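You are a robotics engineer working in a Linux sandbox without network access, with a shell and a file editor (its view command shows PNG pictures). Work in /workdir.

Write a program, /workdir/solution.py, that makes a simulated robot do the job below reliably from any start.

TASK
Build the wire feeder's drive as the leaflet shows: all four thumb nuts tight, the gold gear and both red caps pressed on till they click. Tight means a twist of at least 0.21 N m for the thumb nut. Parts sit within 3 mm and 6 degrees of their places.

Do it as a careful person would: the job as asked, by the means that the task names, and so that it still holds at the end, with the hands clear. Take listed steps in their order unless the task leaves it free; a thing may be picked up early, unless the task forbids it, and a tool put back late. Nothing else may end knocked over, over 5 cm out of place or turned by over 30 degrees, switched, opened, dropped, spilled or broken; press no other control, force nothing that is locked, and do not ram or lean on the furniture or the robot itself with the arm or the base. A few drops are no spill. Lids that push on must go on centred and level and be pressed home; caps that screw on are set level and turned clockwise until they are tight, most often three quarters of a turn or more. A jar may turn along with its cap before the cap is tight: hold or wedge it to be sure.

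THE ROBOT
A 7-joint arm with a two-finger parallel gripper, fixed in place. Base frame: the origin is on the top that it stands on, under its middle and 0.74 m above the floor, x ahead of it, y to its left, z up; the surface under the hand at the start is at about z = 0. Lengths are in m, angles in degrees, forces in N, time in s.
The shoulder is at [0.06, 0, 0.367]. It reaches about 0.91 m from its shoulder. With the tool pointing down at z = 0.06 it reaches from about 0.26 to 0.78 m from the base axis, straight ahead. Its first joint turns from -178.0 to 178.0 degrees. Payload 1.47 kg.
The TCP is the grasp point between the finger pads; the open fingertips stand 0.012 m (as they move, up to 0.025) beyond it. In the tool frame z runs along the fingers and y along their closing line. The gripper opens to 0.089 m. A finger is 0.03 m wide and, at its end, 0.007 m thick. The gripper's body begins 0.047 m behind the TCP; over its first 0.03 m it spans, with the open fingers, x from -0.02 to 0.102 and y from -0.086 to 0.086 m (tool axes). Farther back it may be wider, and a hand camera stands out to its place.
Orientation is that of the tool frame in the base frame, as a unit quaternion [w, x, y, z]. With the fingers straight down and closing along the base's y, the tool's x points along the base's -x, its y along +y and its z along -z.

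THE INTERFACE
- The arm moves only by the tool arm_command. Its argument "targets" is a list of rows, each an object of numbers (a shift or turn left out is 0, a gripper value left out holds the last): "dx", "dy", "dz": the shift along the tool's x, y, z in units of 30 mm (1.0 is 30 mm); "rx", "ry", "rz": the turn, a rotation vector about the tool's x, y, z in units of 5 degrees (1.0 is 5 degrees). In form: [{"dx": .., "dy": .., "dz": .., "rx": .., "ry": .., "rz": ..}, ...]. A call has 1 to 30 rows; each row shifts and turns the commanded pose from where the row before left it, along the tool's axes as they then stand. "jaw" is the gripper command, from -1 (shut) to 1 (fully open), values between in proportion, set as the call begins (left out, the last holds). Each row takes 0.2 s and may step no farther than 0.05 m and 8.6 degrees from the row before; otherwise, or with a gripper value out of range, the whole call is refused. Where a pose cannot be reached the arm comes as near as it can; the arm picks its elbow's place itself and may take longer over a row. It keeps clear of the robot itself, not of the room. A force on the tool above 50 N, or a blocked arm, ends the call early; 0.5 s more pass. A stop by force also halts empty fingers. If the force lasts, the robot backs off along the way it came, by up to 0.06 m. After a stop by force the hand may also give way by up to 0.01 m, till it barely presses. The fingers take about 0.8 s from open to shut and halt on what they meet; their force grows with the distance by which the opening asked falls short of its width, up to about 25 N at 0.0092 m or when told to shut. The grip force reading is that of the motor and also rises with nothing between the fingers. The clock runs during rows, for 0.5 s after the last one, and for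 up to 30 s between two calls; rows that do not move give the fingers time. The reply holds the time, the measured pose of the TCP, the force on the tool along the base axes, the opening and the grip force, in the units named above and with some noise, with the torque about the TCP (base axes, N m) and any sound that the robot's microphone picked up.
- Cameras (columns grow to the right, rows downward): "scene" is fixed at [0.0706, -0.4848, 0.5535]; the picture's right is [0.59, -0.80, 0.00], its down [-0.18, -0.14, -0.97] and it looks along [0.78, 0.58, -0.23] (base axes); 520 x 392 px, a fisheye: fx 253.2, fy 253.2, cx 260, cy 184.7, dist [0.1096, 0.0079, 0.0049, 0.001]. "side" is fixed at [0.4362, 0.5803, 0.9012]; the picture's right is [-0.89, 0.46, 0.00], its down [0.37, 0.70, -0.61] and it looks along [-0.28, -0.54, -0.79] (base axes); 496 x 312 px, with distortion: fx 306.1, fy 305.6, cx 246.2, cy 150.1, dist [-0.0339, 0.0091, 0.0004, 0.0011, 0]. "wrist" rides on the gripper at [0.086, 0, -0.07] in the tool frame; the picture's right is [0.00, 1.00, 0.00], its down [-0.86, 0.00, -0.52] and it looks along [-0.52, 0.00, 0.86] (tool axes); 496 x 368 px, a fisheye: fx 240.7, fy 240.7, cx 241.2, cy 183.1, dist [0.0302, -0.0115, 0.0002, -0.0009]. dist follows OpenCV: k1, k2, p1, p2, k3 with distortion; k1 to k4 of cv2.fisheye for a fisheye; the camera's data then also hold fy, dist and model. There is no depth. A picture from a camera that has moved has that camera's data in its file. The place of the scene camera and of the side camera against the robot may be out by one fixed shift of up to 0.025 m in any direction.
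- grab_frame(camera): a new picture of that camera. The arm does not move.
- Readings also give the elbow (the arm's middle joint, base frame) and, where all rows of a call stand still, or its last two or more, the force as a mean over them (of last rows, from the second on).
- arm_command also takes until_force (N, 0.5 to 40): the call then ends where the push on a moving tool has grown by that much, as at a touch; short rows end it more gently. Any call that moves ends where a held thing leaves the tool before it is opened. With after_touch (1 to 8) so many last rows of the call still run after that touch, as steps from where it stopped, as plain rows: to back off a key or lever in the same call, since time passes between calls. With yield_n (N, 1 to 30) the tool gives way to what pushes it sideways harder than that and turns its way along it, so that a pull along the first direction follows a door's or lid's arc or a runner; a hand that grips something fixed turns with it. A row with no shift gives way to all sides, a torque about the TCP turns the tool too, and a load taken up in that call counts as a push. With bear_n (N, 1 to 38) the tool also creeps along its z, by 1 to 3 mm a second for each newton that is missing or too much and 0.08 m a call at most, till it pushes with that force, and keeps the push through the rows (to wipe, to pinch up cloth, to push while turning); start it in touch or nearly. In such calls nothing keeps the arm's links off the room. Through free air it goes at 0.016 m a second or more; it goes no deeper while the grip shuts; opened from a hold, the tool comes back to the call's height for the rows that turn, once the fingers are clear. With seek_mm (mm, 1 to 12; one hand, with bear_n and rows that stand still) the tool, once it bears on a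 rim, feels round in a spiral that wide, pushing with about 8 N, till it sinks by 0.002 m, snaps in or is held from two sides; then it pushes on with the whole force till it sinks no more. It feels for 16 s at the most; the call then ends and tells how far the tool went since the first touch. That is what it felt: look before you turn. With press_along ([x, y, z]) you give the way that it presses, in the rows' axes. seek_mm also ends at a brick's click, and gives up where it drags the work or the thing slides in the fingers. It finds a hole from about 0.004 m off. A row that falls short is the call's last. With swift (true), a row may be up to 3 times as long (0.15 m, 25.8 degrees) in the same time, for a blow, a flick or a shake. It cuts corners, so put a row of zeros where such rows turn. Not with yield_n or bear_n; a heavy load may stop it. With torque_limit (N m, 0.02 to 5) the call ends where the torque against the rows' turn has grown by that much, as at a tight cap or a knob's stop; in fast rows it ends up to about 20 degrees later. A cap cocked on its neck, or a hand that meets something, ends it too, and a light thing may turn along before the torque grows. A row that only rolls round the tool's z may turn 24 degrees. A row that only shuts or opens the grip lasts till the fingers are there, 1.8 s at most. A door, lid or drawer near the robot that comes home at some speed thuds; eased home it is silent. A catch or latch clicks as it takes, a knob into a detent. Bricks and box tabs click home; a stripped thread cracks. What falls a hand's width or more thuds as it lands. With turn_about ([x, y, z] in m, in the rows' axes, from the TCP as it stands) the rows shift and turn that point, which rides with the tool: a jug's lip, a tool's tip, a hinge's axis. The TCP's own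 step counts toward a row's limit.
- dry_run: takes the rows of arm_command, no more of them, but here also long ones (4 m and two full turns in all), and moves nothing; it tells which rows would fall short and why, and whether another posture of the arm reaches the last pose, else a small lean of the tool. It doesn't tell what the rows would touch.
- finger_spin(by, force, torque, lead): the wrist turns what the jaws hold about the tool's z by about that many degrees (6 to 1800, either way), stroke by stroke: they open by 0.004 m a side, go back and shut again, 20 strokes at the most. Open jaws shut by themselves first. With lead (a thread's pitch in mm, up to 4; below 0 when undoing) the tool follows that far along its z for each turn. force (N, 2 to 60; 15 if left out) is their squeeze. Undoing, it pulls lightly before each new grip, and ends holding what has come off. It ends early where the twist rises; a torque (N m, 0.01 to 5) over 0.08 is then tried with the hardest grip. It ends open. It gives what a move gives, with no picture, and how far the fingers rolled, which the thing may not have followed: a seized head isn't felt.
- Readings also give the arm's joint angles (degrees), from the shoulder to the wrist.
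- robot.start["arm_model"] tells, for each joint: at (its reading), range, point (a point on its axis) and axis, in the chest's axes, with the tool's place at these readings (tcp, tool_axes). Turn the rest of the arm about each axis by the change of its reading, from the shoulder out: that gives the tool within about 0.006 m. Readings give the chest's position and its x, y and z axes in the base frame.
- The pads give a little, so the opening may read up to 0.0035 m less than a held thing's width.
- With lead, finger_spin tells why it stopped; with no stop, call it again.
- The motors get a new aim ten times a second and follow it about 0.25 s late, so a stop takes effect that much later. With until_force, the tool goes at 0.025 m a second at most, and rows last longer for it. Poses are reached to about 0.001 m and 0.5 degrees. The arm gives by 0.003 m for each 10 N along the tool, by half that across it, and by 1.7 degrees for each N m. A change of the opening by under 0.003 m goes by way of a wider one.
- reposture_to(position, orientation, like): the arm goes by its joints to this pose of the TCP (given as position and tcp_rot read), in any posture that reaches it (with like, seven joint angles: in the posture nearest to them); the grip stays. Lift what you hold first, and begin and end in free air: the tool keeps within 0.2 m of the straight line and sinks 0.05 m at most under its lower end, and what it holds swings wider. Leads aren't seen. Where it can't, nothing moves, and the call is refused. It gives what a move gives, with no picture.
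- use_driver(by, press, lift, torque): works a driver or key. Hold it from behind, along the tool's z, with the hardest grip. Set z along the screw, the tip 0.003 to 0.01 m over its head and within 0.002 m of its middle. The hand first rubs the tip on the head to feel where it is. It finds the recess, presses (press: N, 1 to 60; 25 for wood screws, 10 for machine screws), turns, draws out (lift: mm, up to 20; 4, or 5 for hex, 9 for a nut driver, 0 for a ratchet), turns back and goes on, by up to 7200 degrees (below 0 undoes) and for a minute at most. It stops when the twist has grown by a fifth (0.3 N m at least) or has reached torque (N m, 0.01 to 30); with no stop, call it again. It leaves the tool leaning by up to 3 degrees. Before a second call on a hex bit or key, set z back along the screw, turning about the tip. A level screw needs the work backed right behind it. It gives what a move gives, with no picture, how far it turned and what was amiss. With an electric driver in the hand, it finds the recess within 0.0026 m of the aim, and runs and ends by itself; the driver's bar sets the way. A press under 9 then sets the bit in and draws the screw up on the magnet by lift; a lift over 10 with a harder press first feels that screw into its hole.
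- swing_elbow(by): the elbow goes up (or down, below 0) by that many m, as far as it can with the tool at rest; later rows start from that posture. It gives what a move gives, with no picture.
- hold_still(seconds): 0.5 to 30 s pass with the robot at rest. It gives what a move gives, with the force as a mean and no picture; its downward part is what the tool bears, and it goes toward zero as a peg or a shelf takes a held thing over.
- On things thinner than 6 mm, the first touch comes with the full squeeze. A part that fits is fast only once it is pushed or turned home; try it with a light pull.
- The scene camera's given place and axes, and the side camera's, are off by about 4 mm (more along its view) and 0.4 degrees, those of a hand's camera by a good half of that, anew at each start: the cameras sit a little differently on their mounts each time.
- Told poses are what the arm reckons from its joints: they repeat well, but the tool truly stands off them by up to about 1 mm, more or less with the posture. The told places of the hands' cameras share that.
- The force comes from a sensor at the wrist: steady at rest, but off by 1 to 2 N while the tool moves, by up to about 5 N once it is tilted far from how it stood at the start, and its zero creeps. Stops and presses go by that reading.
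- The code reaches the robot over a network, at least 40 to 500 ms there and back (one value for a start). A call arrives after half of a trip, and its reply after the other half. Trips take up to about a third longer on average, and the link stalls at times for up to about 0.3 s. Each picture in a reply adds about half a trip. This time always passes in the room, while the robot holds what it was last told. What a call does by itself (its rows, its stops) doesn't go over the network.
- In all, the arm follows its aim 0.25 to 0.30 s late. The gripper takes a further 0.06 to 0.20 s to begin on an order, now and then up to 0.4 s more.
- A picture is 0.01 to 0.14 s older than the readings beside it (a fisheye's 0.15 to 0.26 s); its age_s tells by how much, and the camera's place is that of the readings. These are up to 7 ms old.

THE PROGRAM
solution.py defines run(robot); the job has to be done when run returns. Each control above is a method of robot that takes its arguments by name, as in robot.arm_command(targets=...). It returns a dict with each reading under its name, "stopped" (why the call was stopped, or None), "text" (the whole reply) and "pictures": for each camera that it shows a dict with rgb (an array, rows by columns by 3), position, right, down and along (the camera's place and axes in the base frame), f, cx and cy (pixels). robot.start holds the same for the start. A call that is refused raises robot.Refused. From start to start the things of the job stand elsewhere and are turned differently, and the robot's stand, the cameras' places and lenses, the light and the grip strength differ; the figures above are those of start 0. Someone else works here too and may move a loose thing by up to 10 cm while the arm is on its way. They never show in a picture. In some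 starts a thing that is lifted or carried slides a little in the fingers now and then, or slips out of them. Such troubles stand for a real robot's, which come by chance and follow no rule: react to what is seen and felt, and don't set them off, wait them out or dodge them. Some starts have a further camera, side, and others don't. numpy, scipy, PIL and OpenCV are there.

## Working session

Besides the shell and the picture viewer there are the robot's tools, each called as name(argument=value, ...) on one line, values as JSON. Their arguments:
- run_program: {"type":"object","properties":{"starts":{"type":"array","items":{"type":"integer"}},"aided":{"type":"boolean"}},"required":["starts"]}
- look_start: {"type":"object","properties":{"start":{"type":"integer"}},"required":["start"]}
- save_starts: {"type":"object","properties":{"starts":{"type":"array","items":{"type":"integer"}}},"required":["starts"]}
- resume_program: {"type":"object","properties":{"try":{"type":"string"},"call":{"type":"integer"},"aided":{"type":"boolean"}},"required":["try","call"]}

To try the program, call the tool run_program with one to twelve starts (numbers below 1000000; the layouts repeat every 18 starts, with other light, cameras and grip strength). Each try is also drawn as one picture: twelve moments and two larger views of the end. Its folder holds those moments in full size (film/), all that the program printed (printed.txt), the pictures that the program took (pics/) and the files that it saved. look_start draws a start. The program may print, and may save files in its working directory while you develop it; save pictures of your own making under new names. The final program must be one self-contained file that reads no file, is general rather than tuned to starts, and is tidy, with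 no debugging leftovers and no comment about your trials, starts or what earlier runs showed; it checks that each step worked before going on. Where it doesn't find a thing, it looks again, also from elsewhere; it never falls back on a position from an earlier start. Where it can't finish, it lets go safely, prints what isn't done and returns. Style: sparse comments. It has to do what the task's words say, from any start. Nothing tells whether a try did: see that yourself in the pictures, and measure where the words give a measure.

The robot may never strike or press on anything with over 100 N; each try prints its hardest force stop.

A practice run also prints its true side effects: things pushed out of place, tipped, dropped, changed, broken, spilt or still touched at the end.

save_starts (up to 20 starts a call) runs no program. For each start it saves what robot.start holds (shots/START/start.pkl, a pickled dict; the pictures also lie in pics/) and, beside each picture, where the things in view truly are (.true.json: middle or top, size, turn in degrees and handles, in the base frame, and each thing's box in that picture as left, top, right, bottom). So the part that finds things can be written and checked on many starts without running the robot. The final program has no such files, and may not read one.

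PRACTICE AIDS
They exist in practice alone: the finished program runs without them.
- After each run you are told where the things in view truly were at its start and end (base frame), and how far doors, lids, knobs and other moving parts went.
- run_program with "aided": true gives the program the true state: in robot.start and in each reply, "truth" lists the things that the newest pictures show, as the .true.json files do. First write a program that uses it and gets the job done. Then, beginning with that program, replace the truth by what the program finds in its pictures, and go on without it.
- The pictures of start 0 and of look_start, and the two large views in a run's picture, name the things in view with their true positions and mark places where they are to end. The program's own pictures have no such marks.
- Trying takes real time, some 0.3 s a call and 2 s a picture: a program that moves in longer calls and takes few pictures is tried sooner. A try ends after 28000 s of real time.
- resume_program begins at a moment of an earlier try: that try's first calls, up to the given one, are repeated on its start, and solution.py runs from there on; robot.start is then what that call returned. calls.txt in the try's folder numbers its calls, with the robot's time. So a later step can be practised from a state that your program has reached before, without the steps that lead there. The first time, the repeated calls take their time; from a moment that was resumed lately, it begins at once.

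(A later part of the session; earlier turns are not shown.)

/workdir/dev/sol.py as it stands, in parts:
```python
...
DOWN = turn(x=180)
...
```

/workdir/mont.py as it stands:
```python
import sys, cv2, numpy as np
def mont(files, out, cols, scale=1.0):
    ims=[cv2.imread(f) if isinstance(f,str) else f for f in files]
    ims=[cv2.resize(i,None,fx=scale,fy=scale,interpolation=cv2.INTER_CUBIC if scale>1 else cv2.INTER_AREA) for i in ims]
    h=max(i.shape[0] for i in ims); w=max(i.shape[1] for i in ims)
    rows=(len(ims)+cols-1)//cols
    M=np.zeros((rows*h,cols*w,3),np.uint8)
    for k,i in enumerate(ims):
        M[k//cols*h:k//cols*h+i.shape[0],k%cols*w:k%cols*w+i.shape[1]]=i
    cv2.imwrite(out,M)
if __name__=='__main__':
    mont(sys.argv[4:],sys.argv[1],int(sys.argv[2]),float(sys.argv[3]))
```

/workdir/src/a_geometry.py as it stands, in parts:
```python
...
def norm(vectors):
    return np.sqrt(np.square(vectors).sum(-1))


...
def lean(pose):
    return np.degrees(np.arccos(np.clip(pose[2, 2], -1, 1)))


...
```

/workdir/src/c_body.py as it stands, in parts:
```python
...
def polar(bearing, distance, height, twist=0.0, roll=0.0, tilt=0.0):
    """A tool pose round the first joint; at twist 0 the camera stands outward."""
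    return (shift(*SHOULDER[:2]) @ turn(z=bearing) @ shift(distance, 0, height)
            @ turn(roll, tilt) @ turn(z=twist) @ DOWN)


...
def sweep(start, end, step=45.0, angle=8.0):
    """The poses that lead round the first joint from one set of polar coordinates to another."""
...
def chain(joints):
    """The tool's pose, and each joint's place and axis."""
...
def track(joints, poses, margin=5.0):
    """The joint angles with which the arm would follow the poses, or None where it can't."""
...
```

```bash
cd /workdir && sed -n '/^def run/,$p' runs/011_start5/solution.py; sed -n 1,400p runs/011_start5/out.txt | cut -c1-260 | grep -v '^tr\|^go' | head -120
```

```text
def run(robot):
    import io,contextlib
    a=Arm(robot); F=open('out.txt','w')
    def say(*x): print(*x,file=F,flush=True)
    def st(tag):
        o=a.o; t=o['text']
        say('  ',tag,(a.p*1e3).round(1),'F',o['force'],'T',o['wrist_torque'],'gap',o['finger_gap'],o['gripper_force'],'|',o['stopped'],'|',{k:v for k,v in o.items() if k not in('position','tcp_rot','force','wrist_torque','finger_gap','gripper_force','joint angles','elbow','stopped','text','pictures','truth','chest position','chest axes',"joints allow a turn about the tool's z of")})
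    def fl(p,R):
        a.cp=a.p.copy(); a.travel(p,R)
    def rel(dz,n=1,**kw):
        a.take(robot.arm_command(targets=[dict(dz=dz/30/n)]*n,**kw))
    O=np.array([0.2575,0.4153,0.046]); PY=-90
    def pl(u,v,z): return O+Rz(PY)@np.array([u,v,z])*1e-3
    # name, near, width, tip height, grasp offset along part x, place u,v,z, place yaw of part (None round), closing dir in plate, drop
    J=[('outlet guide',(.364,.31),14,24,6,(78,0,-8),0,90,8),
       ('middle guide',(.363,.505),14,24,0,(0,0,-8),0,90,8),
       ('inlet guide',(-.013,.65),14,24,-6,(-78,0,-8),0,90,8),
       ('drive gear',(.422,.322),20,13.5,0,(0,-41.3,0),None,90,20),
       ('roll gear',(.093,.458),22,17.5,0,(-34,-20,0),None,90,42),
       ('roll gear',(.203,.094),22,17.5,0,(34,-20,0),None,90,42),
       ('pressure arm',(.237,.252),20,4,-18,(84-8*.928,40-8*.371,0),-158.2,-68.2,30),
       ('grooved roll',(.205,.668),39,2,0,(-34,-20,16),None,90,26),
       ('thumb nut',(.368,.56),29,6,0,(-34,-20,28),None,90,14),
       ('thumb nut',(.39,.23),29,6,0,(84,40,16),None,90,14),
       ('pressure roll',(.34,.189),39,2,0,(33.9,19.9,16),None,0,22),
       ('roll cap',(.475,.138),18,4,0,(33.9,19.9,28),None,0,10)]
    with contextlib.redirect_stdout(F):
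      a.go(a.p+[0,0,0.1])
      for name,near,w,th,off,pv,pyaw,cdir,drop in J:
        if np.linalg.norm(np.array(near)-SH)<0.23: continue
        say('=====',name)
        az=azim(near)
        fl([*(SH+(np.array(near)-SH)*0.8),0.2],tool(az))
        a.pic('look '+name)
        T=a.log[-1]['o']['truth']
        t=min([t for t in T if t['name']==name],key=lambda t:np.linalg.norm(np.array(t['centre'][:2])-near))
        say(t)
        g=np.array([*t['centre'][:2],0])+Rz(t['yaw'])@[off*1e-3,0,0]
        w*=1e-3; P=pl(*pv)
        opts=[]
        for py in (PY+cdir+90,PY+cdir-90):
            for gy in ([az+d for d in (0,30,-30,60,-60,90)] if pyaw is None else [py+t['yaw']-(PY+pyaw)]):
                cl=min(np.linalg.norm(g[:2]+s*(Rz(gy)@[0,w/2+0.012,0])[:2]-o['centre'][:2]) for o in T if o is not t for s in(1,-1))
                opts.append((max(abs(wrap(azim(P)-py)),abs(wrap(az-gy)))+1e4*max(0,0.05-cl),py,gy))
        _,py,gy=min(opts)
        h=th*1e-3+tipd(w)
        dx=0
        if name=='pressure roll': dx=0.006*np.sign(np.cos(np.radians(py-(PY+90))))
        g=g+Rz(gy)@[dx,0,0]; P=P+Rz(py)@[dx,0,0]
        fl(g+[0,0,0.13],tool(gy))
        a.go(g+[0,0,0.07]); a.pic('pre '+name); a.log[-1]['t']=t
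        rel(0,3,jaw=jaw(w+0.012)); st('open')
        a.go(g+[0,0,h],step=0.02,until_force=8); st('down')
        rel(0,1,jaw=-1); st('shut')
        rel(-110,3); st('lift')
        a.pic('lift '+name)
        top=P+[0,0,h+drop*1e-3]
        fl([*P[:2],0.11+h],tool(py))
        rel((0.11+h-top[2])*1e3-6,3); st('hover')
        a.pic('hover '+name); say([x for x in a.log[-1]['o']['truth'] if x['name']==name and x['centre'][2]>0.04],'goal z',P[2]+h,'top',top[2])
        if name=='thumb nut':
            rel(12,3,until_force=4); st('touch')
            a.take(robot.arm_command(targets=[dict(dz=0)]*3,bear_n=6)); st('bear')
            for k in range(6):
                a.take(robot.finger_spin(by=1800,force=20,torque=0.3,lead=1.25)); st('spin'); say(a.o['text'][:400] if k==0 else '')
                if a.o['stopped']: break
        else:
            rel(drop+8,8,until_force=5); st('touch')
            if a.p[2]>P[2]+h+0.006:
                a.take(robot.arm_command(targets=[dict(dz=0)]*3,bear_n=10,seek_mm=3)); st('seek')
            a.take(robot.arm_command(targets=[dict(dz=0)]*6,bear_n=22 if name in('drive gear','roll cap') else 6)); st('bear')
            rel(0,2,jaw=jaw(w+0.007)); st('release')
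        rel(-70,3); st('up')
        rel(0,1,jaw=1)
        a.pic('after '+name); say([x for x in a.log[-1]['o']['truth'] if x['name']==name and x['centre'][2]>0.04])
        a.save()
===== outlet guide
{'name': 'outlet guide', 'centre': [0.364, 0.31, 0.02], 'size': [0.036, 0.014, 0.04], 'yaw': 59.0, 'tilt': 0, 'foot_top_z': [0.0, 0.04]}
   open [366.8 314.2  70.3] F [-0.2, -0.1, 0.1] T [0.02, -0.03, 0.0] gap 0.0258 0.2 | None | {'time_s': 11.5, 'mean force': [-0.17, -0.13, 0.07]}
   down [367.1 315.5  49.4] F [0.0, -0.1, 0.2] T [0.02, 0.0, 0.0] gap 0.0258 0.1 | None | {'time_s': 13.2}
   shut [367.  315.2  49.1] F [0.4, 0.3, 0.7] T [0.01, -0.01, 0.0] gap 0.0139 23.7 | None | {'time_s': 14.5, 'mean force': [0.05, 0.05, 0.56]}
   lift [366.9 314.9 159.1] F [0.0, 0.0, -1.1] T [0.0, 0.0, -0.01] gap 0.0139 23.4 | None | {'time_s': 16.1}
   hover [257.1 337.7 101.5] F [-0.1, -0.5, -0.8] T [0.07, -0.02, 0.0] gap 0.0139 24.0 | None | {'time_s': 22.6}
[{'name': 'outlet guide', 'centre': [0.258, 0.345, 0.072], 'size': [0.036, 0.014, 0.04], 'yaw': -90.0, 'tilt': 0, 'foot_top_z': [0.052, 0.092]}] goal z 0.08692695105153736 top 0.09492695105153735
   touch [257.2 337.5  94.5] F [0.1, -0.8, -0.3] T [-0.04, -0.02, 0.0] gap 0.0139 23.6 | stopped in row 6: the force on the tool changed by as much as was asked; the commanded pose now lies on the row's line, as far along as the tool got | {'time_s': 25.1, 'st
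   seek [258.4 336.9  87.1] F [-0.4, -0.9, 0.5] T [0.02, -0.03, -0.01] gap 0.0139 24.3 | stopped in row 3: it sank and bears again, or is held from two sides; the commanded pose is now the measured one | {'time_s': 27.6, 'mean force': [-1.02, -3.1, 5.15], 'the
   bear [258.4 336.9  87.1] F [-1.4, -2.3, 5.3] T [0.0, -0.01, 0.0] gap 0.0139 24.2 | None | {'time_s': 29.7, 'mean force': [-1.26, -2.06, 4.69]}
   release [258.4 336.8  87. ] F [-0.2, -0.2, 0.0] T [0.04, -0.03, -0.01] gap 0.0218 0.0 | None | {'time_s': 31.6, 'mean force': [-0.15, -0.43, 0.08]}
   up [258.4 336.7 155.1] F [0.2, -0.3, 0.0] T [0.04, 0.03, -0.01] gap 0.0218 0.1 | None | {'time_s': 33.2}
[{'name': 'outlet guide', 'centre': [0.258, 0.343, 0.058], 'size': [0.036, 0.014, 0.04], 'yaw': -90.0, 'tilt': 0, 'foot_top_z': [0.038, 0.078]}]
===== middle guide
{'name': 'middle guide', 'centre': [0.363, 0.505, 0.02], 'size': [0.02, 0.014, 0.04], 'yaw': -160.0, 'tilt': 0, 'foot_top_z': [0.0, 0.04]}
   open [363.4 504.1  70.7] F [0.1, -0.2, 0.3] T [0.03, 0.02, 0.0] gap 0.0255 0.0 | None | {'time_s': 46.5, 'mean force': [0.11, -0.23, 0.16]}
   down [362.7 505.2  49. ] F [-0.1, -0.1, -0.1] T [-0.01, 0.03, 0.0] gap 0.0255 0.0 | None | {'time_s': 48.5}
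   shut [362.9 505.4  48.9] F [0.0, -0.2, 0.2] T [0.02, 0.02, 0.0] gap 0.0139 23.9 | None | {'time_s': 50.0, 'mean force': [0.01, -0.22, 0.24]}
   lift [363.  505.3 159.5] F [0.1, 0.0, -0.1] T [0.0, 0.01, -0.01] gap 0.0139 24.4 | None | {'time_s': 51.6}
   hover [257.1 415.7 100.6] F [0.1, 0.0, 0.1] T [0.0, 0.02, 0.0] gap 0.0139 23.8 | None | {'time_s': 56.4}
[{'name': 'middle guide', 'centre': [0.257, 0.415, 0.071], 'size': [0.02, 0.014, 0.04], 'yaw': -90.0, 'tilt': 1, 'foot_top_z': [0.051, 0.092]}] goal z 0.08692695105153736 top 0.09492695105153735
   touch [257.8 415.4  87. ] F [0.0, -0.7, 0.4] T [0.04, 0.0, 0.0] gap 0.0139 23.6 | stopped in row 8: the force on the tool changed by as much as was asked; the commanded pose now lies on the row's line, as far along as the tool got | {'time_s': 59.5, 'stoppe
   bear [257.9 415.5  86.9] F [-0.6, -2.5, 5.2] T [-0.05, 0.04, 0.01] gap 0.0139 23.5 | None | {'time_s': 61.5, 'mean force': [-0.79, -2.7, 5.54]}
   release [257.8 415.4  87. ] F [0.0, -0.2, 0.2] T [0.03, 0.0, 0.0] gap 0.0211 0.2 | None | {'time_s': 63.6, 'mean force': [-0.04, -0.26, 0.25]}
   up [256.7 415.2 154.1] F [-0.1, -0.2, 0.1] T [0.03, -0.01, 0.0] gap 0.0211 0.1 | None | {'time_s': 65.1}
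[{'name': 'middle guide', 'centre': [0.258, 0.415, 0.058], 'size': [0.02, 0.014, 0.04], 'yaw': -90.0, 'tilt': 0, 'foot_top_z': [0.038, 0.078]}]
===== inlet guide
{'name': 'inlet guide', 'centre': [-0.013, 0.65, 0.02], 'size': [0.036, 0.014, 0.04], 'yaw': 115.0, 'tilt': 0, 'foot_top_z': [0.0, 0.04]}
   open [-11.1 643.8  69.1] F [0.0, -0.1, 0.1] T [0.01, 0.01, 0.0] gap 0.0255 0.0 | None | {'time_s': 76.1, 'mean force': [0.08, -0.07, 0.07]}
   down [-10.3 644.7  49.2] F [0.4, -0.1, 0.3] T [0.03, 0.03, -0.01] gap 0.0255 0.0 | None | {'time_s': 77.8}
   shut [-10.3 644.6  49. ] F [0.1, -0.4, 0.3] T [0.05, 0.03, -0.01] gap 0.0139 24.0 | None | {'time_s': 79.3, 'mean force': [0.08, -0.37, 0.23]}
   lift [-10.1 644.5 160.2] F [0.1, -0.1, 0.0] T [0.02, 0.02, 0.0] gap 0.0139 23.9 | None | {'time_s': 80.9}
   hover [257.4 492.6  98.4] F [1.1, -2.0, -0.8] T [-0.05, -0.03, 0.01] gap 0.0139 24.2 | None | {'time_s': 89.5}
[{'name': 'inlet guide', 'centre': [0.257, 0.487, 0.06], 'size': [0.036, 0.014, 0.04], 'yaw': -90.0, 'tilt': 1, 'foot_top_z': [0.04, 0.081]}] goal z 0.08692695105153736 top 0.09492695105153735
   touch [257.2 493.1  96.3] F [0.5, -1.6, 0.3] T [-0.05, 0.01, 0.01] gap 0.0139 24.3 | stopped in row 4: the force on the tool changed by as much as was asked; the commanded pose now lies on the row's line, as far along as the tool got | {'time_s': 91.7, 'sto
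   seek [256.9 493.2  95.8] F [3.8, -8.0, 9.5] T [-0.39, -0.12, -0.07] gap 0.0139 24.2 | None | {'time_s': 109.1, 'mean force': [0.56, -3.15, 7.65], 'the tool went since the first touch': [-0.0006, 0.0, -0.0003]}
   bear [256.7 493.3  95.9] F [4.7, -6.3, 5.5] T [-0.29, -0.17, 0.09] gap 0.0139 23.7 | None | {'time_s': 111.2, 'mean force': [4.64, -6.5, 6.01]}
   release [258.5 492.3  94.7] F [0.2, -0.5, 0.2] T [0.06, 0.02, -0.01] gap 0.0211 0.0 | None | {'time_s': 114.0, 'mean force': [0.14, -0.29, 0.08]}
   up [253.5 493.1 163. ] F [0.0, -0.4, -0.2] T [0.05, 0.01, -0.01] gap 0.0211 0.0 | None | {'time_s': 115.5}
[{'name': 'inlet guide', 'centre': [0.258, 0.487, 0.058], 'size': [0.036, 0.014, 0.04], 'yaw': -90.0, 'tilt': 0, 'foot_top_z': [0.038, 0.078]}]
===== drive gear
{'name': 'drive gear', 'centre': [0.422, 0.322, 0.012], 'size': [0.04, 0.04, 0.024], 'yaw': 48.0, 'tilt': 0, 'foot_top_z': [0.0, 0.024]}
   open [422.1 321.6  70.4] F [-0.1, -0.1, 0.0] T [0.01, -0.01, 0.0] gap 0.0323 0.0 | None | {'time_s': 127.9, 'mean force': [-0.12, -0.15, 0.06]}
   down [421.4 321.8  37.8] F [0.0, -0.1, 0.1] T [0.01, 0.01, 0.0] gap 0.0323 0.1 | None | {'time_s': 130.0}
   shut [421.4 321.7  38. ] F [0.1, -0.1, 0.2] T [0.01, 0.0, -0.01] gap 0.0201 23.7 | None | {'time_s': 131.5, 'mean force': [0.0, -0.13, 0.19]}
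   lift [421.  321.3 148.8] F [0.0, 0.0, -1.1] T [0.0, 0.01, 0.0] gap 0.0201 23.7 | None | {'time_s': 133.2}
   hover [216.4 415.6 108.6] F [-0.2, -0.2, -1.2] T [0.02, -0.03, 0.0] gap 0.0201 23.5 | None | {'time_s': 137.3}
[{'name': 'drive gear', 'centre': [0.217, 0.416, 0.083], 'size': [0.04, 0.04, 0.024], 'yaw': 96.0, 'tilt': 0, 'foot_top_z': [0.071, 0.095]}] goal z 0.0844506878969139 top 0.1044506878969139
   touch [216.2 415.3 101.5] F [-0.1, 0.1, -1.4] T [-0.02, 0.0, 0.0] gap 0.0201 23.4 | stopped in row 4: the force on the tool changed by as much as was asked; the commanded pose now lies on the row's line, as far along as the tool got | {'time_s': 139.6, 'sto
   seek [216.6 414.4  83.7] F [0.2, -0.9, 0.8] T [0.04, 0.06, -0.02] gap 0.0197 23.9 | stopped in row 3: it sank and bears again, or is held from two sides; the commanded pose is now the measured one | {'time_s': 142.8, 'mean force': [-0.37, -2.15, 2.62], 'the
   bear [216.6 414.9  82.1] F [-3.0, -8.9, 20.7] T [-0.25, 0.14, -0.05] gap 0.0197 24.2 | None | {'time_s': 144.9, 'mean force': [-2.58, -7.6, 17.7]}
   release [216.5 414.9  82. ] F [-0.1, 0.0, 0.0] T [-0.01, -0.01, 0.0] gap 0.0272 0.1 | None | {'time_s': 146.9, 'mean force': [-0.01, -0.12, 0.16]}
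   up [216.  413.8 142.9] F [-0.1, -0.3, 0.0] T [0.03, -0.01, 0.0] gap 0.0272 0.0 | None | {'time_s': 148.4}
[{'name': 'drive gear', 'centre': [0.216, 0.415, 0.058], 'size': [0.04, 0.04, 0.024], 'yaw': 97.0, 'tilt': 0, 'foot_top_z': [0.046, 0.07]}]
===== roll gear
{'name': 'roll gear', 'centre': [0.093, 0.458, 0.014], 'size': [0.04, 0.04, 0.028], 'yaw': 91.0, 'tilt': 0, 'foot_top_z': [0.0, 0.028]}
   open [ 92.9 456.9  70.1] F [-0.1, -0.2, -0.3] T [0.02, 0.0, 0.0] gap 0.0343 0.0 | None | {'time_s': 160.0, 'mean force': [-0.01, -0.17, -0.15]}
   down [ 92.7 457.7  42.6] F [-0.1, -0.2, 0.2] T [0.03, -0.01, 0.0] gap 0.0343 0.0 | None | {'time_s': 162.0}
   shut [ 92.6 457.6  42.8] F [-0.3, -0.2, 0.4] T [0.03, -0.02, 0.0] gap 0.0221 24.0 | None | {'time_s': 163.5, 'mean force': [-0.14, -0.22, 0.3]}
   lift [ 92.1 459.2 151.5] F [0.0, -0.1, 0.0] T [0.01, 0.0, 0.0] gap 0.0221 23.9 | None | {'time_s': 165.8}
   hover [237.7 448.8 137.3] F [-0.1, -0.4, -0.2] T [0.06, -0.02, 0.0] gap 0.0221 23.5 | None | {'time_s': 170.9}
[{'name': 'roll gear', 'centre': [0.238, 0.449, 0.109], 'size': [0.04, 0.04, 0.028], 'yaw': 95.0, 'tilt': 0, 'foot_top_z': [0.095, 0.123]}] goal z 0.08842222064692523 top 0.1304222206469252
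   touch [237.7 448.9  88.6] F [-0.2, -0.2, 0.2] T [0.04, -0.02, 0.0] gap 0.0221 23.8 | stopped in row 8: the force on the tool changed by as much as was asked; the commanded pose now lies on the row's line, as far along as the tool got | {'time_s': 174.7, 'st
   bear [237.8 449.2  88.5] F [-0.7, -2.4, 4.8] T [0.0, 0.06, 0.01] gap 0.0221 24.1 | None | {'time_s': 176.8, 'mean force': [-0.72, -2.41, 5.52]}
   release [237.7 449.1  88.5] F [0.0, -0.1, 0.1] T [0.01, 0.01, 0.0] gap 0.0289 0.1 | None | {'time_s': 178.7, 'mean force': [-0.03, -0.18, 0.2]}
   up [237.4 449.1 156.4] F [-0.1, 0.1, 0.3] T [-0.02, 0.0, -0.01] gap 0.0289 0.0 | None | {'time_s': 180.2}
[{'name': 'roll gear', 'centre': [0.238, 0.449, 0.06], 'size': [0.04, 0.04, 0.028], 'yaw': 95.0, 'tilt': 0, 'foot_top_z': [0.046, 0.074]}]
===== pressure arm
{'name': 'pressure arm', 'centre': [0.237, 0.252, 0.019], 'size': [0.074, 0.02, 0.038], 'yaw': -122.0, 'tilt': 0, 'foot_top_z': [0.0, 0.038]}
   open [246.5 266.3  69.9] F [0.0, -0.1, 0.2] T [0.02, 0.01, 0.0] gap 0.0316 0.0 | None | {'time_s': 190.3, 'mean force': [-0.07, -0.1, 0.26]}
   down [246.4 267.8  29.1] F [-0.2, -0.1, 0.1] T [0.01, -0.03, 0.0] gap 0.0316 0.0 | None | {'time_s': 192.8}
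   shut [246.4 267.7  28.9] F [-0.1, 0.1, 0.2] T [0.03, -0.03, -0.01] gap 0.0201 23.6 | None | {'time_s': 194.2, 'mean force': [-0.16, -0.14, 0.33]}
   lift [245.6 268.1 139. ] F [-0.4, -0.3, -0.9] T [0.06, -0.05, 0.0] gap 0.0201 24.7 | None | {'time_s': 195.6}
   hover [295.5 338.  111.5] F [-0.1, -0.3, -0.5] T [0.03, -0.01, 0.0] gap 0.0201 24.2 | None | {'time_s': 201.7}
[{'name': 'pressure arm', 'centre': [0.288, 0.355, 0.102], 'size': [0.074, 0.02, 0.038], 'yaw': 112.0, 'tilt': 0, 'foot_top_z': [0.082, 0.121]}] goal z 0.0749506878969139 top 0.1049506878969139
   touch [295.2 338.2  75. ] F [-0.5, -0.5, 0.5] T [-0.02, 0.02, -0.01] gap 0.0201 23.9 | stopped in row 8: the force on the tool changed by as much as was asked; the commanded pose now lies on the row's line, as far along as the tool got | {'time_s': 204.9, '
   bear [295.2 338.3  74.9] F [-1.4, -1.9, 5.3] T [-0.1, 0.02, -0.01] gap 0.0201 23.5 | None | {'time_s': 207.0, 'mean force': [-1.27, -1.84, 5.04]}
   release [295.2 338.1  74.9] F [0.1, -0.3, 0.1] T [0.05, 0.03, -0.01] gap 0.0269 0.2 | None | {'time_s': 209.1, 'mean force': [-0.02, -0.35, 0.15]}
   up [294.8 338.1 142.3] F [0.1, -0.1, 0.0] T [0.02, 0.02, 0.0] gap 0.0269 0.1 | None | {'time_s': 210.6}
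[{'name': 'pressure arm', 'centre': [0.288, 0.355, 0.065], 'size': [0.074, 0.02, 0.038], 'yaw': 112.0, 'tilt': 0, 'foot_top_z': [0.046, 0.084]}]
===== grooved roll
{'name': 'grooved roll', 'centre': [0.205, 0.668, 0.006], 'size': [0.039, 0.039, 0.012], 'yaw': 66.0, 'tilt': 0, 'foot_top_z': [0.0, 0.012]}
   open [205.  667.8  69.6] F [-0.1, -0.2, 0.0] T [0.03, -0.01, -0.01] gap 0.0507 0.1 | None | {'time_s': 223.8, 'mean force': [-0.09, -0.18, 0.09]}
   down [204.3 668.6  25.7] F [-0.2, -0.3, 0.0] T [0.04, -0.03, 0.0] gap 0.0507 0.1 | None | {'time_s': 226.3}
   shut [204.5 668.6  26. ] F [-0.2, -0.4, 0.3] T [0.04, -0.01, 0.0] gap 0.0384 24.2 | None | {'time_s': 228.5, 'mean force': [-0.27, -0.31, 0.22]}
   lift [204.8 668.6 136.5] F [0.0, -0.3, -0.4] T [0.05, 0.01, -0.01] gap 0.0384 23.4 | None | {'time_s': 230.2}
   hover [238.  449.3 120.3] F [-0.1, -0.2, -0.7] T [0.03, 0.0, 0.0] gap 0.0384 23.4 | None | {'time_s': 234.3}
[{'name': 'grooved roll', 'centre': [0.238, 0.449, 0.1], 'size': [0.039, 0.039, 0.012], 'yaw': 78.0, 'tilt': 0, 'foot_top_z': [0.094, 0.106]}] goal z 0.08793674246826069 top 0.11393674246826069
   touch [238.  449.8  87.9] F [0.1, 0.3, 0.4] T [0.01, 0.0, -0.01] gap 0.0384 23.0 | stopped in row 8: the force on the tool changed by as much as was asked; the commanded pose now lies on the row's line, as far along as the tool got | {'time_s': 237.5, 'stop
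   bear [238.1 450.1  87.8] F [-0.4, -2.0, 5.1] T [0.0, 0.08, 0.01] gap 0.0384 23.6 | None | {'time_s': 239.6, 'mean force': [-0.35, -1.76, 4.84]}
   release [238.  450.   87.8] F [0.1, -0.2, 0.2] T [0.03, 0.02, 0.0] gap 0.0459 0.1 | None | {'time_s': 241.7, 'mean force': [0.16, -0.16, 0.26]}
   up [237.8 449.4 155.5] F [-0.1, -0.5, 0.2] T [0.08, -0.01, -0.01] gap 0.0459 0.0 | None | {'time_s': 243.2}
[{'name': 'grooved roll', 'centre': [0.238, 0.449, 0.068], 'size': [0.039, 0.039, 0.012], 'yaw': 78.0, 'tilt': 0, 'foot_top_z': [0.062, 0.074]}]
===== thumb nut
{'name': 'thumb nut', 'centre': [0.368, 0.56, 0.009], 'size': [0.029, 0.029, 0.017], 'yaw': -85.0, 'tilt': 0, 'foot_top_z': [0.0, 0.017]}
   open [367.4 559.4  69.2] F [-0.1, -0.2, 0.2] T [0.04, 0.0, -0.01] gap 0.0411 0.1 | None | {'time_s': 254.6, 'mean force': [-0.06, -0.23, 0.2]}
   down [367.5 559.8  30.8] F [-0.1, -0.2, 0.3] T [0.04, 0.0, 0.0] gap 0.0411 0.1 | None | {'time_s': 257.0}
   shut [367.6 560.   30.7] F [0.0, -0.2, 0.4] T [0.03, 0.0, -0.01] gap 0.0286 24.0 | None | {'time_s': 258.5, 'mean force': [-0.02, -0.27, 0.42]}
   lift [367.5 559.7 140.8] F [-0.3, 0.1, 0.1] T [0.0, -0.05, -0.01] gap 0.0286 23.9 | None | {'time_s': 260.1}
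   hover [237.5 450.3 124.2] F [-0.2, -0.4, 0.1] T [0.06, -0.02, 0.0] gap 0.0286 23.9 | None | {'time_s': 263.9}
[{'name': 'thumb nut', 'centre': [0.237, 0.45, 0.102], 'size': [0.029, 0.029, 0.017], 'yaw': -56.0, 'tilt': 0, 'foot_top_z': [0.094, 0.111]}] goal z 0.10467873729788174 top 0.11867873729788174
   touch [236.2 450.1 118.4] F [-0.1, -0.4, -0.1] T [0.07, -0.01, 0.0] gap 0.0286 24.0 | stopped in row 3: the force on the tool changed by as much as was asked; the commanded pose now lies on the row's line, as far along as the tool got | {'time_s': 265.9, 's
   bear [237.4 450.8 117.3] F [0.5, -2.3, 6.0] T [-0.07, 0.01, -0.01] gap 0.0286 24.1 | None | {'time_s': 267.4, 'mean force': [-0.36, -2.37, 5.56]}
   spin [238.4 449.2 110.2] F [-0.1, -0.3, -0.1] T [0.06, -0.01, 0.0] gap 0.0425 0.0 | None | {'time_s': 330.9, 'mean force': [-0.1, -0.26, 0.04], 'fingers rolled': 1120.0, 'strokes': 7}
time_s: 330.9
position: [0.2384, 0.4492, 0.1102]
tcp_rot: [-0.006, -0.414, 0.91, 0.004]
force: [-0.1, -0.3, -0.1]
mean force: [-0.1, -0.26, 0.04]
wrist_torque: [0.06, -0.01, 0.0]
finger_gap: 0.0425
gripper_force: 0.0
joint angles: [106.9, 30.9, -38.4, 123.7, 34.3, 36.3, 175.0]
elbow: [0.037, 0.187, 0.5969]
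chest position: [0.0, -0.0002, 0.367]
chest axes: [[1.0, 0.0, 0.0], [0.0, 1.0, 0.0], [0.0, 0
   spin [238.  448.8 108.9] F [-0.1, -0.3, -0.1] T [0.05, -0.01, 0.0] gap 0.0428 0.0 | None | {'time_s': 391.2, 'mean force': [-0.24, -0.18, -0.11], 'fingers rolled': 900.0, 'strokes': 6}

   spin [238.  449.1 108.7] F [0.1, -0.2, 0.1] T [0.04, 0.02, -0.01] gap 0.0422 0.0 | the twist at the wrist rose to the torque asked for | {'time_s': 415.5, 'mean force': [0.07, -0.11, 0.02], 'fingers rolled': 134.0, 'strokes': 3}
```

View /workdir/runs/011_start5/film.png

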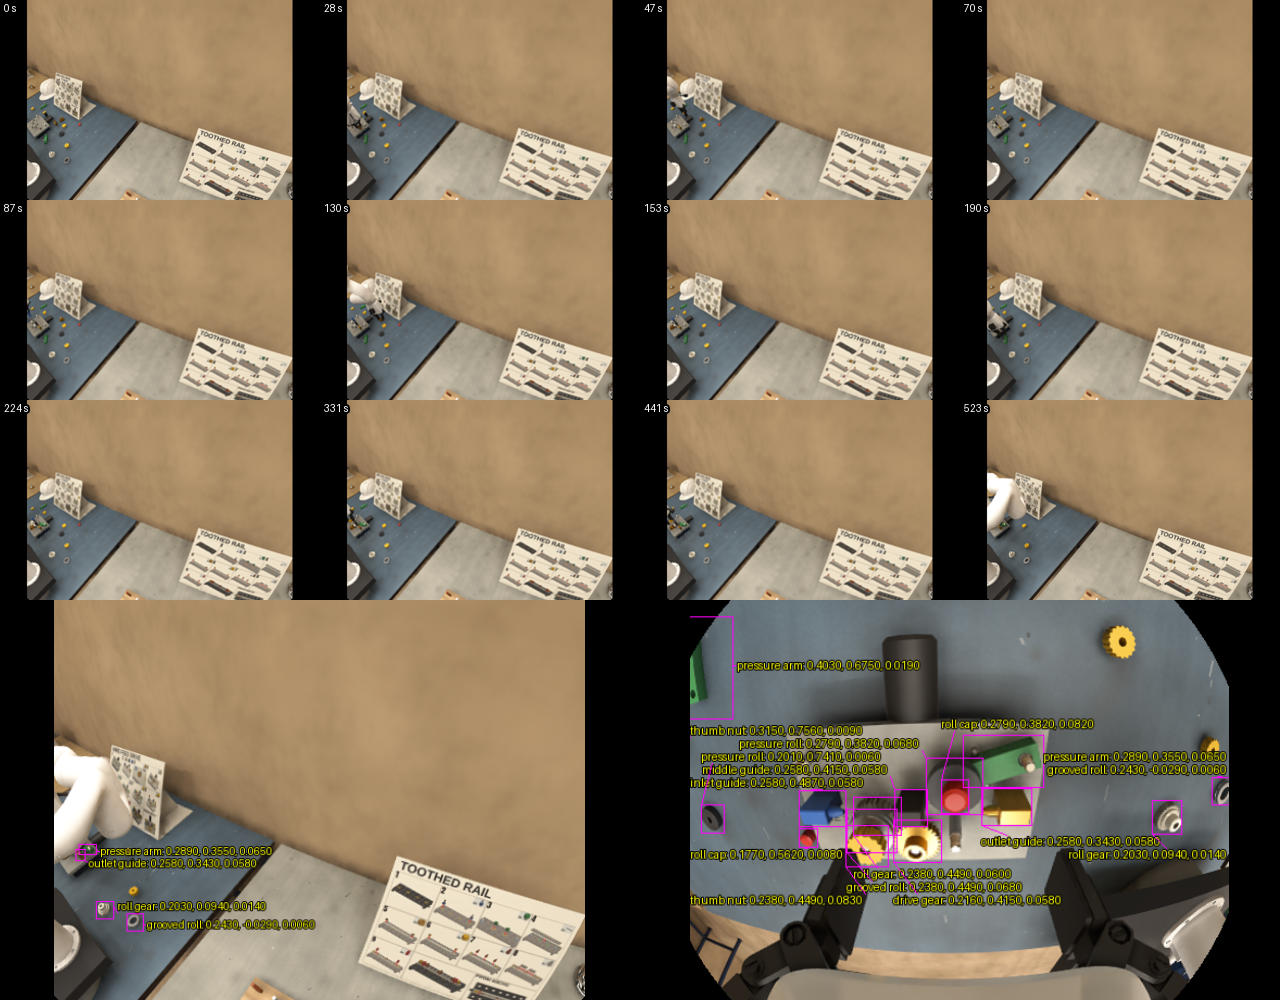

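```bash
cd /workdir && cat runs/011_start5/out.txt | cut -c1-330 | grep -v '^tr\|^go' | sed -n 120,175p; cat runs/011_start5/printed.txt | head; grep -n "" runs/012_start5/out.txt | tail -25 | cut -c1-200
```

```text
   spin [238.  449.1 108.7] F [0.1, -0.2, 0.1] T [0.04, 0.02, -0.01] gap 0.0422 0.0 | the twist at the wrist rose to the torque asked for | {'time_s': 415.5, 'mean force': [0.07, -0.11, 0.02], 'fingers rolled': 134.0, 'strokes': 3}

   up [238.7 448.4 178.7] F [-0.2, -0.1, -0.3] T [0.03, -0.03, 0.0] gap 0.0422 0.1 | None | {'time_s': 417.0}
[{'name': 'thumb nut', 'centre': [0.238, 0.449, 0.083], 'size': [0.029, 0.029, 0.017], 'yaw': -75.0, 'tilt': 0, 'foot_top_z': [0.074, 0.091]}]
===== thumb nut
{'name': 'thumb nut', 'centre': [0.396, 0.236, 0.009], 'size': [0.029, 0.029, 0.017], 'yaw': -160.0, 'tilt': 0, 'foot_top_z': [0.0, 0.017]}
   open [ 52. 630. 203.] F [0.0, -0.4, -0.1] T [0.07, 0.0, -0.01] gap 0.0408 0.1 | None | {'time_s': 428.4, 'mean force': [0.01, -0.39, -0.1]}
   down [228.  428.8 115.4] F [0.0, -0.7, 0.7] T [0.09, -0.01, -0.01] gap 0.0408 0.0 | stopped in row 15: the force on the tool changed by as much as was asked; the commanded pose now lies on the row's line, as far along as the tool got | {'time_s': 441.0, 'stopped in row 15': "the force on the tool changed by as much as was ask
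   shut [227.8 428.9 114.7] F [0.0, -0.3, -0.2] T [0.06, -0.01, -0.01] gap 0.0 16.1 | None | {'time_s': 442.5, 'mean force': [0.34, -0.18, 0.78]}
   lift [228.4 429.1 225.3] F [-0.3, -0.2, 0.0] T [0.04, -0.03, -0.02] gap 0.0 16.3 | None | {'time_s': 443.9}
   hover [181.6 319.1 112.8] F [0.0, -0.2, 0.0] T [0.04, 0.0, 0.0] gap 0.0 16.6 | None | {'time_s': 449.0}
[{'name': 'thumb nut', 'centre': [0.238, 0.449, 0.083], 'size': [0.029, 0.029, 0.017], 'yaw': -75.0, 'tilt': 0, 'foot_top_z': [0.074, 0.091]}] goal z 0.09267873729788174 top 0.10667873729788174
   touch [181.4 318.8 100.4] F [0.1, -0.2, 0.0] T [0.03, 0.01, 0.0] gap 0.0 15.8 | None | {'time_s': 451.0}
   bear [180.4 319.   94.3] F [-0.1, -0.1, 0.0] T [0.02, -0.01, -0.01] gap 0.0 16.1 | None | {'time_s': 452.5, 'mean force': [-0.05, -0.04, -0.08]}
   spin [180.4 318.8  94.3] F [-0.1, -0.3, -0.1] T [0.05, -0.01, -0.01] gap 0.0 16.6 | the jaws are shut, and hold nothing | {'time_s': 454.8, 'mean force': [-0.05, -0.19, -0.03], 'fingers rolled': 0.0, 'strokes': 0}
time_s: 454.8
position: [0.1804, 0.3188, 0.0943]
tcp_rot: [-0.002, 0.962, 0.273, -0.006]
force: [-0.1, -0.3, -0.1]
mean force: [-0.05, -0.19, -0.03]
wrist_torque: [0.05, -0.01, -0.01]
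finger_gap: 0.0
gripper_force: 16.6
joint angles: [127.2, 15.7, -51.1, 153.0, 37.8, 21.3, 9.6]
elbow: [0.026, 0.113, 0.6398]
chest position: [0.0, -0.0002, 0.367]
chest axes: [[1.0, 0.0, 0.0], [0.0, 1.0, 0.0], [0.0, 
   up [181.3 317.8 163.9] F [0.0, -0.4, -0.3] T [0.08, 0.0, -0.01] gap 0.0 16.8 | None | {'time_s': 456.4}
[{'name': 'thumb nut', 'centre': [0.238, 0.449, 0.083], 'size': [0.029, 0.029, 0.017], 'yaw': -75.0, 'tilt': 0, 'foot_top_z': [0.074, 0.091]}]
===== pressure roll
{'name': 'pressure roll', 'centre': [0.34, 0.189, 0.006], 'size': [0.039, 0.039, 0.012], 'yaw': -84.0, 'tilt': 0, 'foot_top_z': [0.0, 0.012]}
   open [345.6 190.   68.7] F [0.0, -0.5, 0.0] T [0.08, -0.01, -0.01] gap 0.0507 0.0 | None | {'time_s': 469.0, 'mean force': [-0.03, -0.41, -0.01]}
   down [346.3 188.8  25.5] F [0.0, -0.3, 0.1] T [0.05, 0.0, -0.01] gap 0.0507 0.0 | None | {'time_s': 471.6}
   shut [346.1 188.9  25.7] F [0.0, -0.5, 0.2] T [0.06, 0.0, -0.01] gap 0.0391 23.8 | None | {'time_s': 473.6, 'mean force': [-0.06, -0.41, 0.15]}
   lift [345.9 189.5 135.5] F [0.1, 0.0, -1.3] T [0.02, 0.0, -0.01] gap 0.0391 24.3 | None | {'time_s': 475.1}
   hover [284.5 380.9 117.1] F [0.0, -0.3, -1.1] T [0.06, 0.0, -0.01] gap 0.0391 23.3 | None | {'time_s': 479.0}
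[{'name': 'pressure roll', 'centre': [0.278, 0.381, 0.097], 'size': [0.039, 0.039, 0.012], 'yaw': -88.0, 'tilt': 0, 'foot_top_z': [0.091, 0.103]}] goal z 0.08793674246826069 top 0.10993674246826068
   touch [284.5 381.5  88. ] F [-0.3, -0.8, 1.9] T [0.02, 0.0, -0.01] gap 0.0391 23.0 | None | {'time_s': 482.0}
   bear [284.5 381.6  88. ] F [-0.4, -1.3, 4.9] T [0.0, 0.01, -0.01] gap 0.0391 23.3 | None | {'time_s': 484.1, 'mean force': [-0.39, -1.29, 4.73]}
   release [284.5 381.5  88. ] F [0.1, -0.3, -0.1] T [0.05, 0.01, -0.01] gap 0.0456 0.0 | None | {'time_s': 486.2, 'mean force': [-0.03, -0.27, 0.09]}
   up [284.4 380.9 155.2] F [0.0, -0.1, -0.2] T [0.02, 0.01, -0.01] gap 0.0456 0.1 | None | {'time_s': 487.6}
[{'name': 'pressure roll', 'centre': [0.278, 0.381, 0.068], 'size': [0.039, 0.039, 0.012], 'yaw': -84.0, 'tilt': 0, 'foot_top_z': [0.062, 0.074]}]
===== roll cap
{'name': 'roll cap', 'centre': [0.475, 0.138, 0.008], 'size': [0.018, 0.018, 0.015], 'yaw': -113.0, 'tilt': 0, 'foot_top_z': [0.0, 0.015]}
   open [475.7 138.4  70.1] F [0.0, -0.4, 0.0] T [0.06, 0.01, -0.01] gap 0.0299 0.2 | None | {'time_s': 499.0, 'mean force': [0.09, -0.32, -0.05]}
   down [474.5 138.3  28.5] F [0.1, -0.2, -0.1] T [0.05, 0.02, -0.02] gap 0.0299 0.1 | None | {'time_s': 501.5}
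   shut [474.5 138.5  28.8] F [0.0, -0.2, -0.1] T [0.03, 0.0, -0.01] gap 0.0177 24.3 | None | {'time_s': 503.0, 'mean force': [0.07, -0.16, -0.13]}
   lift [474.4 137.9 139.1] F [0.1, -0.3, -0.2] T [0.05, 0.0, -0.01] gap 0.0177 23.5 | None | {'time_s': 504.6}
   hover [278.4 381.9 120.2] F [0.0, -0.2, 0.0] T [0.04, -0.01, -0.01] gap 0.0177 24.2 | None | {'time_s': 508.9}
[{'name': 'roll cap', 'centre': [0.279, 0.382, 0.099], 'size': [0.018, 0.018, 0.015], 'yaw': -72.0, 'tilt': 0, 'foot_top_z': [0.092, 0.107]}] goal z 0.10296096159089567 top 0.11296096159089566
   touch [278.2 382.5 111.4] F [-0.3, -0.9, 0.8] T [0.04, 0.01, -0.01] gap 0.0177 23.1 | stopped in row 6: the force on the tool changed by as much as was asked; the commanded pose now lies on the row's line, as far along as the tool got | {'time_s': 511.6, 'stopped in row 6': "the force on the tool changed by as much as was ask
   seek [277.7 381.9 103.1] F [0.0, -0.6, 0.9] T [0.08, 0.0, -0.01] gap 0.0177 23.8 | stopped in row 3: it sank and bears again, or is held from two sides; the commanded pose is now the measured one | {'time_s': 515.1, 'mean force': [-0.65, -2.9, 6.36], 'the tool went since the first touch': [-0.0005, -0.0009, -0.008], 'heard': 
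   bear [278.3 382.1 100. ] F [-0.5, -7.6, 19.5] T [-0.15, -0.02, 0.05] gap 0.0177 24.0 | None | {'time_s': 517.1, 'mean force': [-0.94, -7.06, 17.1]}
   release [278.5 381.8 100.2] F [0.1, -0.3, -0.1] T [0.05, 0.0, -0.01] gap 0.0248 0.0 | None | {'time_s': 519.7, 'mean force': [-0.05, -0.34, -0.04]}
   up [277.3 381.3 160.4] F [0.3, 0.0, -0.2] T [0.01, 0.04, -0.02] gap 0.0248 0.0 | None | {'time_s': 521.1}
[{'name': 'roll cap', 'centre': [0.279, 0.382, 0.082], 'size': [0.018, 0.018, 0.015], 'yaw': -73.0, 'tilt': 0, 'foot_top_z': [0.074, 0.089]}]
44:fly [0.4 0.  0.2] err mm [ 0.  -0.1  0. ] deg [ 0.    0.11 -0.23] None [0.5, -12.4, -0.6, 153.5, -0.2, 38.9, -0.1] [  0. -12.   0. 153.   0.  39.   0.] 2.8 1.5
45:[  87.   58. -113.  172. -117.  -61.    5.] 0.3419697884105477
46:[87.4, 57.7, -113.9, 172.5, -117.8, -61.0, 5.0] 53.0 2.309661626815796
47:tr [0.21  0.    0.084] err mm [-0.3  0.1 -0.2] deg [ 0.24  0.08 -0.16] None [70.9, 42.4, -88.1, 176.8, -91.9, -42.4, -14.3] 54.2
48:    jac 0.192 [190.0, -50.0] []
49:tr [0.23 0.   0.11] err mm [ 0.1  0.4 -0.1] deg [-0.24  0.08 -0.  ] None [77.2, 46.1, -95.7, 171.2, -103.6, -47.6, -1.1] 55.3
50:    jac 0.268 [180.0, -70.0] []
51:tr [0.23 0.   0.11] err mm [-0.2 -0.1  0.3] deg [0.08 0.08 0.  ] None [76.3, 63.4, -92.3, 172.1, -96.0, -63.9, 175.1] 60.8
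52:    jac 0.301 [0.0, -250.0] []
53:tr [0.23 0.   0.11] err mm [ 0.1  0.  -0.2] deg [ 0.    0.16 -0.32] None [76.6, 46.6, -95.3, 171.0, -103.5, -48.2, -1.7] 66.0
54:    jac 0.271 [180.0, -70.0] []
55:tr [0.23 0.   0.11] err mm [ 0.1  0.  -0.5] deg [-0.24  0.08  0.  ] None [76.2, 64.1, -91.8, 171.8, -95.8, -64.5, 175.3] 71.4
56:    jac 0.304 [0.0, -250.0] []
57:tr [0.23 0.   0.11] err mm [ 0.2 -0.3 -0.1] deg [-0.08  0.08 -0.16] None [76.7, 46.3, -95.5, 171.1, -103.6, -47.9, -1.5] 76.7
58:    jac 0.27 [180.0, -70.0] []
59:tr [0.4  0.   0.15] err mm [-0.1 -0.3 -0.3] deg [0.24 0.08 0.08] None [59.8, 57.3, -82.9, 131.6, -112.0, -64.2, 25.5] 78.3
60:    jac 0.42 [150.0, -260.0] []
61:tr [0.21 0.   0.15] err mm [-0.3  0.9 -0.2] deg [-0.32  0.16 -0.  ] None [88.0, 52.0, -112.7, 172.8, -117.2, -55.2, 5.9] 80.2
62:    jac 0.325 [180.0, -60.0] []
63:== side yaw 0 1
64:tr [0.4 0.  0.2] err mm [-0.5  0.3  0.3] deg [ 0.09  0.07 -0.02] None [63.3, 59.6, -92.2, 129.8, -115.6, -72.8, 44.9] 82.2
65:    jac 0.466 [140.0, -270.0] []
66:fly [0.4 0.  0.2] err mm [0.  0.2 0.3] deg [0.   0.23 0.23] None [0.1, -12.5, -0.1, 153.6, -0.1, 38.7, 0.2] [  0. -12.   0. 153.   0.  39.   0.] 4.0 2.2
67:[-87.  58. 113. 172. 117. -61. -95.] 0.3418480044407072
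68:refused it found no way there; nothing moved
```

```bash
cd /workdir && cat > dev/c9.py <<'E'
from tl import *
np.set_printoptions(precision=0)
for seed in ([-95,-56,70,166,-118,-62,100],[-87,-38,65,163,-131,-47,115],[-91,-47,68,164,-124,-54,107]):
 for (r0,z0),(r1,z1) in (((260,170),(180,180)),((260,200),(200,200)),((280,190),(230,190)),((260,190),(260,190))):
    w0=np.array([0,r0,z0,0,0,0.]); w1=np.array([0,r1,z1,0,0,0.])
    j0=track([0,-24,0,170,0,34,0],[polar(*w0)])[-1]; j1=track(seed,[polar(*w1)])[-1]
    T=[chain(j0+(j1-j0)*t)[0] for t in np.linspace(0,1,21)]
    P=np.array([t[:3,3] for t in T]); L=np.linspace(P[0],P[-1],21)
    print(seed[1],(r0,z0,r1,z1),j1,'dev',norm(P-L).max().round(),'max x',P[:,0].max().round(),'y',P[:,1].min().round(),P[:,1].max().round(),'z',P[:,2].min().round(),P[:,2].max().round(),'tilt',max(lean(t@DOWN) for t in T).round())
    if r1 in(200,230):
      for r,z,tw in ((150,84,0),(150,84,90),(150,84,-50),(140,30,0),(230,30,0),(340,30,0),(420,30,0)):
        p=track(j1,sweep(w1,np.array([0,r,z,tw,0,0.]))); print('     ',r,z,tw,p and p[-1], p and chain(p[-1])[1][3])
E
OPENBLAS_NUM_THREADS=1 python3 dev/c9.py
```

```text
-56 (260, 170, 180, 180) [ -94.  -57.   67.  165. -120.  -64.  101.] dev 239.0 max x 462.0 y -58.0 1.0 z 170.0 327.0 tilt 54.0
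-56 (260, 200, 200, 200) [ -96.  -58.   67.  160. -122.  -67.  105.] dev 257.0 max x 477.0 y -75.0 0.0 z 200.0 373.0 tilt 60.0
      150 84 0 None None
      150 84 90 [-117.  -12.   94.  171. -122.  -14.   10.] [136.  36. 652.]
      150 84 -50 None None
      140 30 0 None None
      230 30 0 [-128.  -51.  118.  160.  -80.  -44.   79.] [245. 164. 533.]
      340 30 0 [-131.  -63.  117.  132.  -95.  -53.  105.] [274. 175. 478.]
      420 30 0 [-137.  -72.  116.  110. -100.  -60.  120.] [301. 160. 436.]
-56 (280, 190, 230, 190) [-101.  -56.   75.  154. -119.  -66.  107.] dev 263.0 max x 500.0 y -63.0 11.0 z 190.0 376.0 tilt 59.0
      150 84 0 None None
      150 84 90 [-115.  -13.   93.  172. -120.  -15.    8.] [136.  39. 652.]
      150 84 -50 None None
      140 30 0 None None
      230 30 0 [-127.  -52.  118.  159.  -80.  -46.   79.] [245. 170. 526.]
      340 30 0 [-131.  -64.  116.  132.  -94.  -54.  105.] [274. 177. 475.]
      420 30 0 [-137.  -72.  116.  110. -100.  -60.  120.] [301. 161. 435.]
-56 (260, 190, 260, 190) [-105.  -55.   79.  148. -118.  -66.  110.] dev 274.0 max x 508.0 y -69.0 12.0 z 190.0 390.0 tilt 61.0
-38 (260, 170, 180, 180) [ -85.  -40.   63.  162. -132.  -50.  116.] dev 202.0 max x 452.0 y -52.0 11.0 z 170.0 279.0 tilt 45.0
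-38 (260, 200, 200, 200) [ -87.  -41.   64.  157. -133.  -54.  119.] dev 224.0 max x 473.0 y -69.0 9.0 z 200.0 326.0 tilt 52.0
      150 84 0 [-114.  -14.   91.  173. -117.  -16.   95.] [137.  44. 651.]
      150 84 90 [-134.   -8.  118.  167. -142.  -12.   37.] [139.  15. 653.]
      150 84 -50 None None
      140 30 0 None None
      230 30 0 [-153.  -28.  138.  163.  -76.  -19.   64.] [229.  48. 607.]
      340 30 0 [-142.  -50.  129.  131. -106.  -38.  110.] [277. 120. 531.]
      420 30 0 [-144.  -62.  126.  109. -111.  -50.  124.] [306. 128. 476.]
-38 (280, 190, 230, 190) [ -95.  -37.   74.  151. -132.  -52.  121.] dev 222.0 max x 495.0 y -58.0 17.0 z 190.0 320.0 tilt 50.0
      150 84 0 [-114.  -14.   91.  172. -117.  -15.   96.] [137.  43. 651.]
      150 84 90 [-135.   -8.  119.  167. -143.  -12.   37.] [140.  15. 653.]
      150 84 -50 None None
      140 30 0 None None
      230 30 0 [-151.  -29.  137.  163.  -77.  -20.   66.] [231.  54. 604.]
      340 30 0 [-141.  -50.  128.  131. -106.  -39.  110.] [277. 122. 530.]
      420 30 0 [-144.  -62.  126.  109. -111.  -50.  124.] [306. 128. 476.]
-38 (260, 190, 260, 190) [-102.  -36.   82.  145. -132.  -52.  125.] dev 229.0 max x 502.0 y -65.0 16.0 z 190.0 330.0 tilt 52.0
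-47 (260, 170, 180, 180) [ -90.  -48.   65.  164. -126.  -56.  108.] dev 219.0 max x 457.0 y -56.0 5.0 z 170.0 301.0 tilt 49.0
-47 (260, 200, 200, 200) [ -92.  -49.   66.  158. -127.  -60.  111.] dev 240.0 max x 476.0 y -72.0 3.0 z 200.0 348.0 tilt 55.0
      150 84 0 [-110.  -24.   87.  176. -102.  -25.   80.] [149.  94. 635.]
      150 84 90 [-127.   -9.  108.  168. -135.  -12.   27.] [138.  21. 654.]
      150 84 -50 None None
      140 30 0 None None
      230 30 0 [-138.  -38.  126.  161.  -81.  -30.   73.] [241. 105. 578.]
      340 30 0 [-136.  -56.  122.  132. -100.  -45.  107.] [276. 147. 509.]
      420 30 0 [-140.  -67.  121.  110. -105.  -55.  121.] [304. 145. 458.]
-47 (280, 190, 230, 190) [ -98.  -46.   74.  153. -125.  -58.  113.] dev 242.0 max x 498.0 y -61.0 12.0 z 190.0 347.0 tilt 54.0
      150 84 0 [-110.  -25.   87.  176. -101.  -25.   80.] [150.  97. 634.]
      150 84 90 [-127.   -9.  108.  168. -135.  -12.   27.] [138.  21. 654.]
      150 84 -50 None None
      140 30 0 None None
      230 30 0 [-136.  -40.  124.  161.  -81.  -33.   74.] [242. 115. 572.]
      340 30 0 [-136.  -56.  122.  132. -100.  -46.  106.] [276. 150. 506.]
      420 30 0 [-140.  -67.  121.  110. -105.  -55.  121.] [304. 145. 458.]
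-47 (260, 190, 260, 190) [-103.  -46.   81.  147. -124.  -59.  116.] dev 251.0 max x 506.0 y -67.0 12.0 z 190.0 359.0 tilt 56.0
```

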